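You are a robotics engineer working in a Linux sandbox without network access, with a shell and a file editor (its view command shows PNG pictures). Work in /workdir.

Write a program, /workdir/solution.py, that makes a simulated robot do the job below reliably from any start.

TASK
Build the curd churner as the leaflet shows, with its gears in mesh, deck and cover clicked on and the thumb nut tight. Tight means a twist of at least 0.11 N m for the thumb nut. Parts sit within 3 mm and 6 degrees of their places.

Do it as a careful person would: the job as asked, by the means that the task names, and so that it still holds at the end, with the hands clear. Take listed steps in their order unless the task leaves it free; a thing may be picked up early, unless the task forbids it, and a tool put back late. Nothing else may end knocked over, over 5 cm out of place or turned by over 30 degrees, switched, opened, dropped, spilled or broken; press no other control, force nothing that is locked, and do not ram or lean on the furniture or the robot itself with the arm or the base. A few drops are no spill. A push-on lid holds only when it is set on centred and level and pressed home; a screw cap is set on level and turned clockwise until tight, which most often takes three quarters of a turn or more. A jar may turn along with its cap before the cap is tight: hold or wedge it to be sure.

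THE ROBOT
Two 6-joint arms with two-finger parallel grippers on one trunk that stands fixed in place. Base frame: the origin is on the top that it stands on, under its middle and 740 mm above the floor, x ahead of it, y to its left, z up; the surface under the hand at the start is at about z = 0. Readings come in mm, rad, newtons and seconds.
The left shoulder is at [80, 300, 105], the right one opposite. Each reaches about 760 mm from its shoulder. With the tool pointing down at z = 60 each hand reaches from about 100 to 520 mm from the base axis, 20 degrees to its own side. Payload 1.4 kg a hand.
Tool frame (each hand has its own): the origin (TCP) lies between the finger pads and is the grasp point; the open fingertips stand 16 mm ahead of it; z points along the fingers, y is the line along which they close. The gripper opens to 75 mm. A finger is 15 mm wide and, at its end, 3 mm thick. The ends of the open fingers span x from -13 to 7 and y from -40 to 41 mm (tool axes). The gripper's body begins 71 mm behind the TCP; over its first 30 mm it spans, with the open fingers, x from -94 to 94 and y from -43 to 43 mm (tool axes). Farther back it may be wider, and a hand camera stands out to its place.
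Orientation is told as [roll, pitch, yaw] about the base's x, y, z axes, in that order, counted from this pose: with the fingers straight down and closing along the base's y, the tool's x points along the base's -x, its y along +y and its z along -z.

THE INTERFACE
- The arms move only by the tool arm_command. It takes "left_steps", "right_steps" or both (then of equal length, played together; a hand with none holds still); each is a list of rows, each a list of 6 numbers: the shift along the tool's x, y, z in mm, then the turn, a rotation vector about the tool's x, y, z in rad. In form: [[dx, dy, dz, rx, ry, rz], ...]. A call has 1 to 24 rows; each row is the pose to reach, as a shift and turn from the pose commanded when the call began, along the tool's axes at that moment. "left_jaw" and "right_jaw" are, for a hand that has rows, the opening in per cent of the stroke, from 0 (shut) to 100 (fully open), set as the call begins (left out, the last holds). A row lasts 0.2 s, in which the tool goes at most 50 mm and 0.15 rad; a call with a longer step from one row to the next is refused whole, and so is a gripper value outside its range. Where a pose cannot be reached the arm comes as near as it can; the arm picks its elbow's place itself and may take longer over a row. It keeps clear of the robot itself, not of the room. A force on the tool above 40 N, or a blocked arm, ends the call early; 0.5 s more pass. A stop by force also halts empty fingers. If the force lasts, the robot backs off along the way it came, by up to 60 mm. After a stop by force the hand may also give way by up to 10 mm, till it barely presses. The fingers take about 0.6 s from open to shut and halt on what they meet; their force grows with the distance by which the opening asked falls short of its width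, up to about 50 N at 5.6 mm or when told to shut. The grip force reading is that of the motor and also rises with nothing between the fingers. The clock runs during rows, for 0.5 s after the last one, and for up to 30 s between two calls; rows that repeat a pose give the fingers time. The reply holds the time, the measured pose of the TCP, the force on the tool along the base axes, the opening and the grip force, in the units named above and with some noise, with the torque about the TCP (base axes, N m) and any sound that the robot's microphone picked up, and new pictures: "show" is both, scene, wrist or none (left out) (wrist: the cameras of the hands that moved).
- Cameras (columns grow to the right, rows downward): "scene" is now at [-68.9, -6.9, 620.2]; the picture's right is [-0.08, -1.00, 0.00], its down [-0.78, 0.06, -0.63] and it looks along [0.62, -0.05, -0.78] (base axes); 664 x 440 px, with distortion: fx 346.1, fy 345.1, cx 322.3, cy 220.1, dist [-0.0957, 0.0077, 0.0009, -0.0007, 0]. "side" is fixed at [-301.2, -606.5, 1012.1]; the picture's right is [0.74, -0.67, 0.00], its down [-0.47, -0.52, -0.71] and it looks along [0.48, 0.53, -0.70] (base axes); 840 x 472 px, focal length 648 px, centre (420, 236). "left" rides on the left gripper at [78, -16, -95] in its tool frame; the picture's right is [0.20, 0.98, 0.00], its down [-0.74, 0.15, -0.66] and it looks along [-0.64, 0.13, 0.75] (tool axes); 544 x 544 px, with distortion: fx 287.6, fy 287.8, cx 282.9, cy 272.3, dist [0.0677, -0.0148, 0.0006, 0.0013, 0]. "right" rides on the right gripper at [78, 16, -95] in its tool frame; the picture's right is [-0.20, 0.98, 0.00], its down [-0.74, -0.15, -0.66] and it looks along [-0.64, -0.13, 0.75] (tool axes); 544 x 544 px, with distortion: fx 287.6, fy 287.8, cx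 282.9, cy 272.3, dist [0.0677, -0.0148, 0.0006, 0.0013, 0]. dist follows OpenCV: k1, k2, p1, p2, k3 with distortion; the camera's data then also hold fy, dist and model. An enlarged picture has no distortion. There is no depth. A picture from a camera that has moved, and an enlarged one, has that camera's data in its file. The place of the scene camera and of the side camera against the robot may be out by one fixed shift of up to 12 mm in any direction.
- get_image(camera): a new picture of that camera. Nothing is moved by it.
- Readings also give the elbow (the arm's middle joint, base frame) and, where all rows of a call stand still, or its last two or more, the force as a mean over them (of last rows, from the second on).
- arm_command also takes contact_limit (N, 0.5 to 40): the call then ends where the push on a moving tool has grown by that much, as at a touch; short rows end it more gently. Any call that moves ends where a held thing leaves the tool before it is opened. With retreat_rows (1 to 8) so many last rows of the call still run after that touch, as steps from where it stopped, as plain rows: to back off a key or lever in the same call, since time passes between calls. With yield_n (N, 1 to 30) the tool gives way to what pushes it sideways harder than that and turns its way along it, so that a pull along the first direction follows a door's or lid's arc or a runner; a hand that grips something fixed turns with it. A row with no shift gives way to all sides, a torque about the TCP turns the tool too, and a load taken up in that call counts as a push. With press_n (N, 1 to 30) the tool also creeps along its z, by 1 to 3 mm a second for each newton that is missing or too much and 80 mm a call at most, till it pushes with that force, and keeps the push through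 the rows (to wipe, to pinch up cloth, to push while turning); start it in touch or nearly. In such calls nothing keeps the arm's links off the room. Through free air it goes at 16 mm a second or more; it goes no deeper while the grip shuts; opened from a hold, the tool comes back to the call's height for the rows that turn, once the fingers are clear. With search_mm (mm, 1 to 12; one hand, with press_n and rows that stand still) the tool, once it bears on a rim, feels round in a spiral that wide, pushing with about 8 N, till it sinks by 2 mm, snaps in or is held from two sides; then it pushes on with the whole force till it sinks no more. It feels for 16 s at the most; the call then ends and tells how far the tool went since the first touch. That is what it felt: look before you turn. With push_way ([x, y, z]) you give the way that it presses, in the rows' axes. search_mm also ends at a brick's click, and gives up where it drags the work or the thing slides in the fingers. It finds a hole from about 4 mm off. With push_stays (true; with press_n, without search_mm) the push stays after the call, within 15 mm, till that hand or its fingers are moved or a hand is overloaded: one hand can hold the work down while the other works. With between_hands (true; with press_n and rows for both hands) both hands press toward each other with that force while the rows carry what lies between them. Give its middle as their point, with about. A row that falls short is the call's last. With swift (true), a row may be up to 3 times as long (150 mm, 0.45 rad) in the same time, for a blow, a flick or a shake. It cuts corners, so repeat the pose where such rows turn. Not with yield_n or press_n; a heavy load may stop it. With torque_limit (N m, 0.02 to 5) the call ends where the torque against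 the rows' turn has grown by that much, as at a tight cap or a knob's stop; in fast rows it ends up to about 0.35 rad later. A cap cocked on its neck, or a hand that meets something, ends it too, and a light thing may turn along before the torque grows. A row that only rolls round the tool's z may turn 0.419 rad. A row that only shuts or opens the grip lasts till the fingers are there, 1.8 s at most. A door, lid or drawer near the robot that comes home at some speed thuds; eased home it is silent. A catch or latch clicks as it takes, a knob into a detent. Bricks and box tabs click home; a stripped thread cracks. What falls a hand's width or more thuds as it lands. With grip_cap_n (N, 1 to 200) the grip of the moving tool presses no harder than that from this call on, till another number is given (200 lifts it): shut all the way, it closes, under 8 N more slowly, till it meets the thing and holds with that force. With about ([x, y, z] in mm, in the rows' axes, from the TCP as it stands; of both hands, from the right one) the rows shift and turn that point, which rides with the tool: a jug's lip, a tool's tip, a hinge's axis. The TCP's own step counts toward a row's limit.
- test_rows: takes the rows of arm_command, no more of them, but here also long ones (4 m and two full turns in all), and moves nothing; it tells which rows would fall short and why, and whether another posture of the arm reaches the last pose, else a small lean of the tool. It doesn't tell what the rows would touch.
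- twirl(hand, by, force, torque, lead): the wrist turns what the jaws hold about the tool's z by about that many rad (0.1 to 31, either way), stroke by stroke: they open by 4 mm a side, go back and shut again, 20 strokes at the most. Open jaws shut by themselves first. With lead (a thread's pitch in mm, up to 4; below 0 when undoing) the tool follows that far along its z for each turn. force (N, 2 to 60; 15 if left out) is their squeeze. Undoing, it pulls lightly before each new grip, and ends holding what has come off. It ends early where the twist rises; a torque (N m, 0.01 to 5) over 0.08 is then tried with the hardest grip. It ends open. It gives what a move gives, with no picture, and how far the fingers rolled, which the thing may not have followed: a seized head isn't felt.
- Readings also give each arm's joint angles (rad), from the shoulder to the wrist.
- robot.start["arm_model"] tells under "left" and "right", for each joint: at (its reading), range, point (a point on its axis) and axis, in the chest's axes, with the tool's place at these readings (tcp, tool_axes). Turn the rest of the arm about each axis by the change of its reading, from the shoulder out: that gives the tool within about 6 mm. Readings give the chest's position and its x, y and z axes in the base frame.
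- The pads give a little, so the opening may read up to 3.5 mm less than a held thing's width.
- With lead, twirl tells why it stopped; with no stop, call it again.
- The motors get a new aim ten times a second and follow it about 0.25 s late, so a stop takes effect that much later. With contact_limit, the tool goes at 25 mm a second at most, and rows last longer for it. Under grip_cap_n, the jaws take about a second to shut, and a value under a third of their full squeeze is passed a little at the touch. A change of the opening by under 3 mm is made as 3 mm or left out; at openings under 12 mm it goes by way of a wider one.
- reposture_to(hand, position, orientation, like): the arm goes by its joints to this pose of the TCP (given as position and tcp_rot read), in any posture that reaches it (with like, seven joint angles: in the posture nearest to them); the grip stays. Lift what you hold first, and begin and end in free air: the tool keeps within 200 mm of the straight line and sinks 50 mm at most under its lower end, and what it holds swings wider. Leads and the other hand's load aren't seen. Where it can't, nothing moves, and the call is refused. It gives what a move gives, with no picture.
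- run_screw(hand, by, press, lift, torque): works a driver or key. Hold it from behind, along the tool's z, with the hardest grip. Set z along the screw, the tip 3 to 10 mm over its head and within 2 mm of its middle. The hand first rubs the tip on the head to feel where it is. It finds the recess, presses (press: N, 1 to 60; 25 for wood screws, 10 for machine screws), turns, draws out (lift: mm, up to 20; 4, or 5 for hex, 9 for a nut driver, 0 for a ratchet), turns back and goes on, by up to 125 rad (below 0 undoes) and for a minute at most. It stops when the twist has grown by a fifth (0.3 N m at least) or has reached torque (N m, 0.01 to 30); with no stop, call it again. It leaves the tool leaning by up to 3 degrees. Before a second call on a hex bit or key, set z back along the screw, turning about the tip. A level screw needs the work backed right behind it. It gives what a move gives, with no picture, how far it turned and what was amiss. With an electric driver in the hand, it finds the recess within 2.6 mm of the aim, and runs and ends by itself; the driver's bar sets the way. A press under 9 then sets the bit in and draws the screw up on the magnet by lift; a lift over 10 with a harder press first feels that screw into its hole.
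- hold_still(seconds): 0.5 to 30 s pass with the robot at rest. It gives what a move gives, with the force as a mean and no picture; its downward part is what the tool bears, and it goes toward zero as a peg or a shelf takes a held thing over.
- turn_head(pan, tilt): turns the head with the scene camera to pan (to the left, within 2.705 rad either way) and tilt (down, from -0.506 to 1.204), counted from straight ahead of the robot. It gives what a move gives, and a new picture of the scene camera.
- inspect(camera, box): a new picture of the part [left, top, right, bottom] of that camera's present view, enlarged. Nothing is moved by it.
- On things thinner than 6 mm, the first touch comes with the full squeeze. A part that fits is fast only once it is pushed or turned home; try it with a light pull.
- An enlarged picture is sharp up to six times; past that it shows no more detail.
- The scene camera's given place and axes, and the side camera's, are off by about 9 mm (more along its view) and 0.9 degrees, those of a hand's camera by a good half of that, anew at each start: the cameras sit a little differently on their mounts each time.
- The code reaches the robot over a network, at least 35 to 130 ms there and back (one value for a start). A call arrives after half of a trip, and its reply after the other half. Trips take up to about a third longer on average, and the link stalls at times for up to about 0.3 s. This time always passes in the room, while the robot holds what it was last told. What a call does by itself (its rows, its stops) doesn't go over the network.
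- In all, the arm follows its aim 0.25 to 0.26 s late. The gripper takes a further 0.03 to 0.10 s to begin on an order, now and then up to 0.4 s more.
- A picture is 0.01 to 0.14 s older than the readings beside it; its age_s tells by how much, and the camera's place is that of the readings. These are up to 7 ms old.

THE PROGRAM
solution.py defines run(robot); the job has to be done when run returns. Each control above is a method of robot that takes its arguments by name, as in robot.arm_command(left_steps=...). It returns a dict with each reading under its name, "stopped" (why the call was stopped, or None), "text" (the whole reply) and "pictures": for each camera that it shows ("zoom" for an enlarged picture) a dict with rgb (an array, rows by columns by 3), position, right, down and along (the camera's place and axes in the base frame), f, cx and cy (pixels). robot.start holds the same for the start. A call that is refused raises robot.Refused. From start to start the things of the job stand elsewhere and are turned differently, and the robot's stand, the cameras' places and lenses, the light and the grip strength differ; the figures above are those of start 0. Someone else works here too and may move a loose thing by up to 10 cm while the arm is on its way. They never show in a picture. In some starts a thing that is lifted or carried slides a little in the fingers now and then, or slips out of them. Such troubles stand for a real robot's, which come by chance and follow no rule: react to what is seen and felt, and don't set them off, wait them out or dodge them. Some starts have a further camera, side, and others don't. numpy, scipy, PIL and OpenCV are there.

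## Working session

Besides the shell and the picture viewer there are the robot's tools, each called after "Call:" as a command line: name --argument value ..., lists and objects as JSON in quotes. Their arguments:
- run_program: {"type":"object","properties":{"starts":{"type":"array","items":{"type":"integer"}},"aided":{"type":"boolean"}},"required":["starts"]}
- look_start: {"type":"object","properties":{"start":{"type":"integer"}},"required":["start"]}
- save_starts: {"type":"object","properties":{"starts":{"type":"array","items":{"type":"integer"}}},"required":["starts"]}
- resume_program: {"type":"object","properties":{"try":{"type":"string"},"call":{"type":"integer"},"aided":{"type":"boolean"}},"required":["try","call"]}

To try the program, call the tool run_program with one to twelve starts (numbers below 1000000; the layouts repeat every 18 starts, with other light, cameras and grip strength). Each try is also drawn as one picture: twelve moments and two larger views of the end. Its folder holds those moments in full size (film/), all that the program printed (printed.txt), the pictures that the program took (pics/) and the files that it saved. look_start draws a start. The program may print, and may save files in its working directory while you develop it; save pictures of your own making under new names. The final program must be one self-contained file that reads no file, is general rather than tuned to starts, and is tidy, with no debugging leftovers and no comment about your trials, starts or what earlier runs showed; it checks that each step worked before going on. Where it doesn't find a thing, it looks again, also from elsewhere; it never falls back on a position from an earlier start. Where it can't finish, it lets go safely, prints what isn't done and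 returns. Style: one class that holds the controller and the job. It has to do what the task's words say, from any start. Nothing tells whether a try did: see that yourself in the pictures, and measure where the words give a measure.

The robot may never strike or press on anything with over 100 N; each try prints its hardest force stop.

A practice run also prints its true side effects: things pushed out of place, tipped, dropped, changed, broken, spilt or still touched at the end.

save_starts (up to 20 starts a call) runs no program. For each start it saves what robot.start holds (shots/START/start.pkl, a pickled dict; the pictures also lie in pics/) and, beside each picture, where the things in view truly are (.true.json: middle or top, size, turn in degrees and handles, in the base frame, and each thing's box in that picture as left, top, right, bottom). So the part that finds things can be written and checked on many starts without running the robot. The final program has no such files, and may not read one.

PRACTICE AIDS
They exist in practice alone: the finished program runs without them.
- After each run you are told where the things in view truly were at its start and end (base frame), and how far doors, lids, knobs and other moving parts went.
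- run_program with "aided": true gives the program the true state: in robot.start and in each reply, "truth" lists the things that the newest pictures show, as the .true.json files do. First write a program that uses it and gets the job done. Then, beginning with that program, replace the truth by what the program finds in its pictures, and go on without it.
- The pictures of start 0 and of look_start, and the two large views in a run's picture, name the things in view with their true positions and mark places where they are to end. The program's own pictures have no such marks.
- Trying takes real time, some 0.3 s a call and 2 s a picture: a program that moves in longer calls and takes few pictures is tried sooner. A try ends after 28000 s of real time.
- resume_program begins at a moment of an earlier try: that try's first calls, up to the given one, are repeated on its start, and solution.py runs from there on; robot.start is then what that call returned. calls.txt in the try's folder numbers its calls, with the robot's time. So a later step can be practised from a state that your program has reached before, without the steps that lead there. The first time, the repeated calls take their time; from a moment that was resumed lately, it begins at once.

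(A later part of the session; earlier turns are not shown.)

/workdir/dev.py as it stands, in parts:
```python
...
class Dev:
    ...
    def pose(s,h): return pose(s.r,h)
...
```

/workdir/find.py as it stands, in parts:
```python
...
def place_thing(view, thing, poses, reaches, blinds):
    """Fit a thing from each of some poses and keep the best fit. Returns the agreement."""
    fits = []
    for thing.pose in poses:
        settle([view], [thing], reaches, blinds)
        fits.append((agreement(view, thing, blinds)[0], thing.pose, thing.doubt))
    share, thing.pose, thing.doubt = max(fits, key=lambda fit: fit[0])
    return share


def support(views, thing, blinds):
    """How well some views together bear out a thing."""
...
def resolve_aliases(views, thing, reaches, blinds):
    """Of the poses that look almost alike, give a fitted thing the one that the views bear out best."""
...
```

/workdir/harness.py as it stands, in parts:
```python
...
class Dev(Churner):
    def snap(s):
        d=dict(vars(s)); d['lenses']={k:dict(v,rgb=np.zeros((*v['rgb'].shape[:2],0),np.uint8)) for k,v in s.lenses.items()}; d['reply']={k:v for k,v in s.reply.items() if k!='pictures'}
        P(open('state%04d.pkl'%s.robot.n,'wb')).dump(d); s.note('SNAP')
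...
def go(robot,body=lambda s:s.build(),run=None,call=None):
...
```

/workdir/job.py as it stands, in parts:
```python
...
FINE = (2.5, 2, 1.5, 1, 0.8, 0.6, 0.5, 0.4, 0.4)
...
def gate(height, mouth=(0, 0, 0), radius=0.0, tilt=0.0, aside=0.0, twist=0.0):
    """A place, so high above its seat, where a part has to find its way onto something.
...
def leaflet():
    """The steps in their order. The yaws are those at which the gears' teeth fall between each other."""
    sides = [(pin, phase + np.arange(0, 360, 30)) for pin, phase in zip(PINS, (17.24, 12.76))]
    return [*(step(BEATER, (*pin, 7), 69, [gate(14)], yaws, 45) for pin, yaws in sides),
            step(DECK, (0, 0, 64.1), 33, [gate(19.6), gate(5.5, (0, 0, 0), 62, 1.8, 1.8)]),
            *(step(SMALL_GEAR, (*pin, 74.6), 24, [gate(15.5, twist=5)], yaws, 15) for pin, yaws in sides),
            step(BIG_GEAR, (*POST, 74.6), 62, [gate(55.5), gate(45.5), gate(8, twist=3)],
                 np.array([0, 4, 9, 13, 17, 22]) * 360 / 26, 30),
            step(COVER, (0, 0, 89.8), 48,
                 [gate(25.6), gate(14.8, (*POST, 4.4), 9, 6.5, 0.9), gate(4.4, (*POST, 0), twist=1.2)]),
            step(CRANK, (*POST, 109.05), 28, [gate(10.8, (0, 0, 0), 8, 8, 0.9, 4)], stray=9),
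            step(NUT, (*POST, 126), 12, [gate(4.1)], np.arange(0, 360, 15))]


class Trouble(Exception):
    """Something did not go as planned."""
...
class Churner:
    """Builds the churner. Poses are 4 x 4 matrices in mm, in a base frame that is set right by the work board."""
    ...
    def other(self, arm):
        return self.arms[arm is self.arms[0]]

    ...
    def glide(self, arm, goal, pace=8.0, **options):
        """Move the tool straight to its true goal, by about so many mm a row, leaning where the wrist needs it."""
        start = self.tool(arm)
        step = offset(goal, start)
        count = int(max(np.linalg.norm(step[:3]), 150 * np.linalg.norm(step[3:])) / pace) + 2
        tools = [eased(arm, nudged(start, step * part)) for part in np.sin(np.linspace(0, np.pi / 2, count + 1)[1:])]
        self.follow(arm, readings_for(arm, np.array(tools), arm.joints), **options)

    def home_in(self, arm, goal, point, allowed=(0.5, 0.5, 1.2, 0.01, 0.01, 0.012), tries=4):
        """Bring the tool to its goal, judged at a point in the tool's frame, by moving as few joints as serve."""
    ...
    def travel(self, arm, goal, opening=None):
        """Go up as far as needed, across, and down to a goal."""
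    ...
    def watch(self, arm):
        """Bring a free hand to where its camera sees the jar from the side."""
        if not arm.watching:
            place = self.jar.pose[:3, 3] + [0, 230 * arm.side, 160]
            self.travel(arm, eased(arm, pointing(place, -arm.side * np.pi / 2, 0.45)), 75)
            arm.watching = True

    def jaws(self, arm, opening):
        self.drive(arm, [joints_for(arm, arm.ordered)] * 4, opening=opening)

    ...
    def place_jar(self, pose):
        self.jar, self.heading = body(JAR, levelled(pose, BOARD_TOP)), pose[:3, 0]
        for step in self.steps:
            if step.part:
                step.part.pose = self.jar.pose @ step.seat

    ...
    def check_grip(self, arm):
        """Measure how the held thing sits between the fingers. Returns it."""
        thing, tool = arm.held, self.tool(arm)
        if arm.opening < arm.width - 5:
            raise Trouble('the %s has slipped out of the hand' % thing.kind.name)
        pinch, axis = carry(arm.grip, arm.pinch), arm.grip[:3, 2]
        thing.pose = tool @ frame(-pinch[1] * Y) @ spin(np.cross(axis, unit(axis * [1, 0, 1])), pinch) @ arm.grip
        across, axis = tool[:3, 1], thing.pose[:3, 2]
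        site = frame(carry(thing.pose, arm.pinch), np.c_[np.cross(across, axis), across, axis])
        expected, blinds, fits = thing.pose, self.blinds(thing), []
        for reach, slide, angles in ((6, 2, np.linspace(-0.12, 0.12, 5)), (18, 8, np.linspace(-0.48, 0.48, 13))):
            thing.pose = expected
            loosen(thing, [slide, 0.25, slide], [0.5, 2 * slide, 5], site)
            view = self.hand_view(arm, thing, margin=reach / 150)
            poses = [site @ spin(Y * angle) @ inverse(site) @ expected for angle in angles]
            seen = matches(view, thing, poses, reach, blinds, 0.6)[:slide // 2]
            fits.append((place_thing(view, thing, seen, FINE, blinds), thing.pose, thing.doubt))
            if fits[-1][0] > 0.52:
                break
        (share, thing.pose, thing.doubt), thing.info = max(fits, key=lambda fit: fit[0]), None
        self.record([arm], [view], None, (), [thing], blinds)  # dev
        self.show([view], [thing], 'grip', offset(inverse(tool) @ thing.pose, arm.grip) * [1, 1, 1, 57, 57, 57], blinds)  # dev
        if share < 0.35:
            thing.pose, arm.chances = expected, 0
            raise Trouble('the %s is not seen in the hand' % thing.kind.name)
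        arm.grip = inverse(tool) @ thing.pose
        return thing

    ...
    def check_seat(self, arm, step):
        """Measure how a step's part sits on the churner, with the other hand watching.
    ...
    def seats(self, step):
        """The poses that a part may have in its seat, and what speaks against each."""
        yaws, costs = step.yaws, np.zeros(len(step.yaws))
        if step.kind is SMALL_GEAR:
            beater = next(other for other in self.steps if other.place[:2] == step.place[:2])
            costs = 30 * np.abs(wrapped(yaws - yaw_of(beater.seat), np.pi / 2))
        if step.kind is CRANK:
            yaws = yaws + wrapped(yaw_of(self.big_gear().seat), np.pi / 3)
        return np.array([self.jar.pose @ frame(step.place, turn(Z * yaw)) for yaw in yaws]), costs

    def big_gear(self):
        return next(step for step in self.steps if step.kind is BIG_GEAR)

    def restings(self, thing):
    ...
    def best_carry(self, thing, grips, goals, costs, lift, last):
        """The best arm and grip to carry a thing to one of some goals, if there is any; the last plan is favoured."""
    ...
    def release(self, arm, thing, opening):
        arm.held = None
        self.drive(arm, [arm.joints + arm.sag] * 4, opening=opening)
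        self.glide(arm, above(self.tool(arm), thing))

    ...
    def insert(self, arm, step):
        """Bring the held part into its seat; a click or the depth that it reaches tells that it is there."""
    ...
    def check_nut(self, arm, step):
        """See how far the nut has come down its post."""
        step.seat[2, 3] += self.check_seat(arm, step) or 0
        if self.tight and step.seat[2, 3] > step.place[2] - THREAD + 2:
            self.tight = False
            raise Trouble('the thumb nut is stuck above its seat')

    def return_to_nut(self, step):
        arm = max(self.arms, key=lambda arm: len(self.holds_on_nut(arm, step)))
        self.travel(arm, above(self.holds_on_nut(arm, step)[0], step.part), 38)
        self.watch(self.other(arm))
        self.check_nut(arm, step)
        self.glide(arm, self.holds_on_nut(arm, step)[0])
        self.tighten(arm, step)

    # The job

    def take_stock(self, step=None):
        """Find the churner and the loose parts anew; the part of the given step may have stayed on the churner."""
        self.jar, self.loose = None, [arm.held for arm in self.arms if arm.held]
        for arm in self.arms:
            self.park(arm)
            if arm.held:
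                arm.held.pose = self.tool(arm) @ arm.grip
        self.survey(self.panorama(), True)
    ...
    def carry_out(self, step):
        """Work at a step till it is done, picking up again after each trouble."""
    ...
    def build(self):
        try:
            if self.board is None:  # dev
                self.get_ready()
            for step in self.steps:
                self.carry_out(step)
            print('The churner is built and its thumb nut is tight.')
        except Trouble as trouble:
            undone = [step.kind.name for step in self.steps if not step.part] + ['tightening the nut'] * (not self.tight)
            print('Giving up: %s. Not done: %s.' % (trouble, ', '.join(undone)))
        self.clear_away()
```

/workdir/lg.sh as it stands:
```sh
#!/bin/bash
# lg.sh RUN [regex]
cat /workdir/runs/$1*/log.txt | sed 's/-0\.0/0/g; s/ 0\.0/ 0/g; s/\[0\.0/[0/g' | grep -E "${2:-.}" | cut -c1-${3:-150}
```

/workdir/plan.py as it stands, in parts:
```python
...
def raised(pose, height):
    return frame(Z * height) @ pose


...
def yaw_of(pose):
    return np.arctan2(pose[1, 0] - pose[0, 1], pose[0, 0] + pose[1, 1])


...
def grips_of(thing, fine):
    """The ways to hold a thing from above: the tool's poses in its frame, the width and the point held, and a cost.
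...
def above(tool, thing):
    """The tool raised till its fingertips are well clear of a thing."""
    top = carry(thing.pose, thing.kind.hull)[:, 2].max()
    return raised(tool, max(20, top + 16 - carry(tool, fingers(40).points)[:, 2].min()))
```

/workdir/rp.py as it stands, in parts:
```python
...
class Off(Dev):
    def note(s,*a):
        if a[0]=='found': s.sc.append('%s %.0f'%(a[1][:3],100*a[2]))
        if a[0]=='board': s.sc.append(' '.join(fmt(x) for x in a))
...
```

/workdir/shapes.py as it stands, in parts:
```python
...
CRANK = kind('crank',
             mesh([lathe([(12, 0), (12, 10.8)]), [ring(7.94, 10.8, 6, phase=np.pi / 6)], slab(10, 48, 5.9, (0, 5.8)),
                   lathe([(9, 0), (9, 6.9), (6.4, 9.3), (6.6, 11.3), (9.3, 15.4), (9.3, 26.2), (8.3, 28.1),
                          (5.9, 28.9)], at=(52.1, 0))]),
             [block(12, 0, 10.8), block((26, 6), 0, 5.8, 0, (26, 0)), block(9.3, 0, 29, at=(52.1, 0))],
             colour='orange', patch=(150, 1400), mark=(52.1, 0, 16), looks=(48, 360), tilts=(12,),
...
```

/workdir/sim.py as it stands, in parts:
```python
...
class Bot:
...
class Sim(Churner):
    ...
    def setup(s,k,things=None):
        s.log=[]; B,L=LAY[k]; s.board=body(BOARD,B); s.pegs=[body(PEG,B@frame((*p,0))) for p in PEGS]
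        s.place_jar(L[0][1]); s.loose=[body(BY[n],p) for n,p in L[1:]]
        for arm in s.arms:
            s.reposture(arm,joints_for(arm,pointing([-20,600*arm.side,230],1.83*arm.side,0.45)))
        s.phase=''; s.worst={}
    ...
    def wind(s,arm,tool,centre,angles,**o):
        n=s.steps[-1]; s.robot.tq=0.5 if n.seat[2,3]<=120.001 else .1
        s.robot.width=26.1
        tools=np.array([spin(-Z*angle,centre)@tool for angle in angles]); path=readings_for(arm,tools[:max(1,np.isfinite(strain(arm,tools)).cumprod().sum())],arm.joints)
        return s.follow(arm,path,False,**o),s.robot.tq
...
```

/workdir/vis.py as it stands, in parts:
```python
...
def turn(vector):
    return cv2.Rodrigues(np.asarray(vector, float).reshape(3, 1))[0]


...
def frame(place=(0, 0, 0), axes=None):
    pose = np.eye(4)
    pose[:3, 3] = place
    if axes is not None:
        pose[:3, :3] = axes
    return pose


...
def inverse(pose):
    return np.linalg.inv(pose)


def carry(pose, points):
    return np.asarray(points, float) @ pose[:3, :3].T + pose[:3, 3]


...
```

```bash
cd /workdir && cp job.py job_v35.py && python - <<'EOF'
s=open('job.py').read()
def rep(a,b):
    global s
    assert s.count(a)==1,(a,s.count(a)); s=s.replace(a,b)
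rep("""        (share, thing.pose, thing.doubt), thing.info = max(fits, key=lambda fit: fit[0]), None
""","""        share, thing.pose, thing.doubt = max(fits, key=lambda fit: fit[0])
        if thing.kind is SMALL_GEAR and abs(yaw_of(inverse(expected) @ thing.pose)) > 0.12:
            resolve_aliases([view], thing, FINE[3:], blinds)
        thing.info = None
""")
rep("[gate(15.5, twist=5)]","[gate(15.5, twist=10)]")
rep("""        step.seat[2, 3] += self.check_seat(arm, step) or 0
""","""        height = self.check_seat(arm, step) or 0
        step.seat = raised(step.seat, height)
""")
rep("step(NUT, (*POST, 126), 12, [gate(4.1)]","step(NUT, (*POST, 126.4), 12, [gate(3.7)]")
rep("[gate(10.8, (0, 0, 0), 8, 8, 0.9, 4)], stray=9)","[gate(10.8, (0, 0, 0), 8, 8, 0.9, 4)], stray=25)")
rep("""    def big_gear(self):
        return next(step for step in self.steps if step.kind is BIG_GEAR)
""","""    def step_of(self, kind):
        return next(step for step in self.steps if step.kind is kind)
""")
s=s.replace("self.big_gear()","self.step_of(BIG_GEAR)")
rep("""    # The job
""","""    def point_crank(self):
        \"\"\"The crank turns freely; if it no longer points as the leaflet shows, lead it back by its knob.\"\"\"
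        step, arm = self.step_of(CRANK), min(self.arms, key=lambda arm: arm.watching)
        for _ in range(4):
            self.check_seat(arm, step)
            self.note('crank', np.degrees(yaw_of(step.seat)))  # dev
            if abs(yaw_of(step.seat)) < 0.045:
                return
            grips = grips_of(step.part, True)
            grips.costs[grips.pinches[:, 0] == 0] = np.inf
            plan = self.best_carry(step.part, grips, self.jar.pose @ frame(step.place)[None], np.zeros(1), 20, None)
            if not plan:
                break
            arm = plan.arm
            self.watch(self.other(arm))
            self.travel(arm, above(plan.tool, step.part), plan.width + 16)
            self.check_seat(arm, step)
            self.glide(arm, step.part.pose @ plan.grip)
            self.home_in(arm, step.part.pose @ plan.grip, carry(inverse(plan.grip), plan.pinch))
            self.jaws(arm, 0)
            step.seat = frame(step.place)
            self.glide(arm, self.jar.pose @ step.seat @ plan.grip, 1.5, free=False)
            self.release(arm, step.part, plan.width + 8)
        raise Trouble('the crank stays turned aside')

    # The job
""")
rep("""                self.carry_out(step)
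            print(""","""                self.carry_out(step)
            self.snap()  # dev
            self.point_crank()
            print(""")
rep("""', '.join(undone)))""","""', '.join(undone) or 'pointing the crank'))""")
open('job.py','w').write(s)
EOF
grep -n "THREAD\|step.place\[2\]" job.py; ls runs | tail -8; ls runs/035_start36/ | grep state | tail -5; ./lg.sh 035_start36 'stroke|twist|seat' 150 | tail -32
```

```text
5:THREAD = 6.0  # mm that the nut runs down its post, one a turn
784:        step.seat[2, 3] = max(step.seat[2, 3] - turns, step.place[2] - THREAD)
816:        if self.tight and step.seat[2, 3] > step.place[2] - THREAD + 2:
031_start43
032_start43
033_start43
034_start43
035_start36
035_start38
035_start45
035_start48
state0480.pkl
state0507.pkl
state0529.pkl
state0548.pkl
state0567.pkl
#597 t893 stroke 0.34 124.85 False 07 149.68 24.50
#600 t902 stroke 0.34 124.51 False 0.11 148.19 24.80
#603 t912 stroke 0.34 124.17 False 0.10 148.02 24.60
#606 t920 stroke 0.34 123.84 False 0.14 148.11 24.50
#613 t923 o119 seat thumb nut 91/414 76/160 43/38 [-0.1 0.1 0.7 0.1 0 -1.6 82.2 81.3]
#616 t933 stroke 0.34 123.50 False 07 146.73 24.60
#619 t943 stroke 0.34 123.16 False 0.15 147.72 24.80
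#622 t953 stroke 0.34 122.82 False 0.13 147.35 24.40
#625 t960 stroke 0.34 122.49 False 0.12 146.88 24.40
#628 t970 stroke 0.34 122.15 False 0.10 147.44 24.90
#635 t973 o121 seat thumb nut 92/415 77/160 50/31 [-0.1 0.1 0.8 0 -0.1 0 83.5 83.7]
#638 t983 stroke 0.36 121.79 False 0.10 145.02 24.40
#641 t993 stroke 0.36 121.44 False 0.10 145.87 24.40
#644 t1003 stroke 0.34 121.10 False 0.10 146.19 24.50
#647 t1012 stroke 0.36 120.74 False 0.12 145.10 24.80
#650 t1021 stroke 0.36 120.38 False 08 144.30 24.90
#657 t1023 o123 seat thumb nut 92/417 71/160 48/32 [0 0.1 1.0 0.1 -0.1 2.7 82.1 82.3]
#660 t1034 stroke 0.36 120.03 False 0.25 143.14 24.80
#661 t1035 twist 0.21
#662 t1036 twist 0.20
#663 t1036 twist 0.21
#664 t1037 twist 0.25
#665 t1038 twist 0.26
#666 t1039 twist 0.28
#667 t1040 twist 0.24
#668 t1040 twist 0.33
#672 t1047 stroke 00 120.02 True 01 145.67 24.80
#673 t1048 twist 0.30
#674 t1049 twist 0.31
#675 t1051 twist 0.34
#676 t1052 twist 0.40
#685 t1056 o125 seat thumb nut 85/434 63/145 54/112 [-0.1 0 1.0 0.1 0 0.4 73.7 74.1]
```

```bash
cd /workdir && ls runs/035_start36 | grep -v -E '^(o[0-9]|state)' ; ./lg.sh 035_start36 'look jar' 200 | tail -8;  ./lg.sh 035_start45 'stroke|twist|look jar|seat' 200 | tail -12
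```

```text
calls.txt
film
film.png
log.txt
pics
printed.txt
solution.py
#512 t753 o106 look jar 57/592,76/240 61/1275,64/92 71/1012,72/140 [0.6 -0.2 -0.5 0.1 0 0.1 0 0 0 0]
#526 t770 o107 look jar 52/613 59/1206 68/1201 [0.2 0 0.1 0 -0.1 0.1 0 -0.1 0.1 0]
#572 t847 o115 look jar 58/1375,76/119 65/1224,64/52 67/1082,72/60 [-0.6 0.5 -0.4 0 0.1 0.2 0 0.1 0 0]
#588 t874 o116 look jar 55/1092 65/1266 66/1077 [0.3 -0.2 0.5 0.2 -0.1 -0.1 -0.5 -0.7 0 -0.1]
#610 t923 o118 look jar 56/1095 65/1249 67/1068 [0.2 0 0.3 0.2 0 -0.1 0.3 -0.3 0 0]
#632 t973 o120 look jar 55/1088 65/1249 67/1060 [0.2 0.3 0.3 0.1 -0.1 0.1 0.3 -0.2 0 -0.2]
#654 t1023 o122 look jar 56/1075 65/1244 67/1050 [0 0 0.5 0.1 0 -0.1 0.2 -0.6 0 -0.2]
#682 t1056 o124 look jar 54/1099 65/1246 66/1133 [-0.3 0.6 0.1 0.1 0 0.1 -2.6 -2.8 0 1.9]
#551 t865 o102 seat thumb nut 91/414 67/164 20/8 [-0.1 0.2 0.9 0.1 0 1.2 80.6 80.4]
#554 t875 stroke 0.30 120.98 False 0.16 145.70 24.40
#557 t883 stroke 0.30 120.69 False 07 146.38 24.90
#560 t892 stroke 0.30 120.39 False 0.10 144.10 24.40
#563 t901 stroke 0.30 120.09 False 0.14 144.90 24.40
#567 t908 stroke 07 120.02 True 01 145.92 24.60
#568 t910 twist 0.23
#569 t911 twist 0.26
#570 t913 twist 0.33
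#571 t914 twist 0.49
#577 t918 o103 look jar 58/955 63/1264 69/1161 [0 0.5 -0.3 0 0 0.1 0.7 -0.8 0 -0.5]
#580 t918 o104 seat thumb nut 88/438 63/163 66/102 [0.1 0.1 1.0 0.1 0 -0.7 77.7 77.8]
```

```bash
cd /workdir && cat >> harness.py <<'EOF'
def stray(s,deg=10):
    step=s.step_of(CRANK); arm=min(s.arms,key=lambda a:a.watching); s.check_seat(arm,step); s.note('crank0',np.degrees(yaw_of(step.seat)))
    grips=grips_of(step.part,True); grips.costs[grips.pinches[:,0]==0]=np.inf
    goal=frame(step.place,turn(Z*np.radians(deg)))
    plan=s.best_carry(step.part,grips,s.jar.pose@goal[None],np.zeros(1),20,None); arm=plan.arm
    s.watch(s.other(arm)); s.travel(arm,above(plan.tool,step.part),plan.width+16); s.check_seat(arm,step)
    s.glide(arm,step.part.pose@plan.grip); s.jaws(arm,0); step.seat=goal
    s.glide(arm,s.jar.pose@goal@plan.grip,1.5,free=False); s.release(arm,step.part,plan.width+8)
    step.seat=frame(step.place); s.place_jar(s.jar.pose)
def strayed(s):
    s.point_crank=lambda:(stray(s),Churner.point_crank(s)); s.snap0=s.snap
    def snap():
        a,b,c=(vars(s).pop(k) for k in('point_crank','snap0','snap')); s.snap(); s.point_crank,s.snap0,s.snap=a,b,c
    s.snap=snap; s.build()
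EOF
cat > /tmp/t.py <<'EOF'
import sys; sys.path.insert(0,'/workdir')
from sim import *
for k in (0,5):
    s=Sim(Bot(k)); s.setup(k); s.build(); s.robot.width=18.6
    st=s.step_of(CRANK); st.seat=frame(st.place,turn(Z*.15)); s.place_jar(s.jar.pose); n=s.robot.n; t=s.robot.t
    s.point_crank(); print(s.robot.n-n,s.robot.t-t); stray(s); print(s.robot.n-n)
EOF
time python /tmp/t.py; cat solution.py
```

```text
Trying again: the thumb nut does not get tight.
Trying again: the thumb nut does not get tight.
Trying again: the thumb nut does not get tight.
Trying again: the thumb nut does not get tight.
Trying again: the thumb nut does not get tight.
Trying again: the thumb nut does not get tight.
Trying again: the thumb nut does not get tight.
Trying again: the thumb nut does not get tight.
Trying again: the thumb nut does not get tight.
Giving up: the thumb nut could not be fitted. Not done: tightening the nut.
10 46.79999999999836
16
Trying again: the thumb nut does not get tight.
Trying again: the thumb nut does not get tight.
Trying again: the thumb nut does not get tight.
Trying again: the thumb nut does not get tight.
Trying again: the thumb nut does not get tight.
Trying again: the thumb nut does not get tight.
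Trying again: the thumb nut does not get tight.
Trying again: the thumb nut does not get tight.
Trying again: the thumb nut does not get tight.
Giving up: the thumb nut could not be fitted. Not done: tightening the nut.
9 44.99999999999909
15
import sys; sys.path.insert(0,'/workdir')
from harness import *
def run(robot): go(robot)
real	0m42.819s
user	0m42.669s
sys	0m0.373s
```

```bash
cd /workdir && sed -i 's/n.seat\[2,3\]<=120.001/n.seat[2,3]<=120.401/' sim.py && python sim.py 0 3 | cut -c1-400 && cat > solution.py <<'EOF'
import sys; sys.path.insert(0,'/workdir')
from harness import *
def run(robot): go(robot,strayed)
EOF
df -h /workdir | tail -1; du -sh runs
```

```text
The churner is built and its thumb nut is tight.
0 t818 calls 268 cpu 2/8 beater L 2.8 8.2 15 | beater L 2.3 8.2 10 | deck L 3.5 7.9 15 | small gear L 3.6 15 15 | small gear L 4.4 15 15 | big gear R 4.0 18 20 | cover R 5.1 29 20 | crank L 5.8 24 15 | thumb nut R 3.9 26 20
The churner is built and its thumb nut is tight.
3 t908 calls 306 cpu 6/12 beater L False 6.1 8.2 60 | SETDOWN [415.5 308.3 9.0] 0 | beater L 3.4 8.2 15 | beater L False 51.7 8.2 108 | SETDOWN [376.1 131.6 24.9] 89.1 | beater L False 5.7 8.2 60 | SETDOWN [415.5 308.3 9.0] 0 | beater L 2.7 8.2 15 | deck L 4.7 7.9 20 | small gear R 4.4 15 15 | small gear R 4.5 15 32 | big gear R 3.1 18 20 | cover R 4.2 29 15 | crank L 8.1 18.6 32 | thumb nut R 2.9
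/dev/vda        252G  4.3G   77G   6% /
2.8G	runs
```

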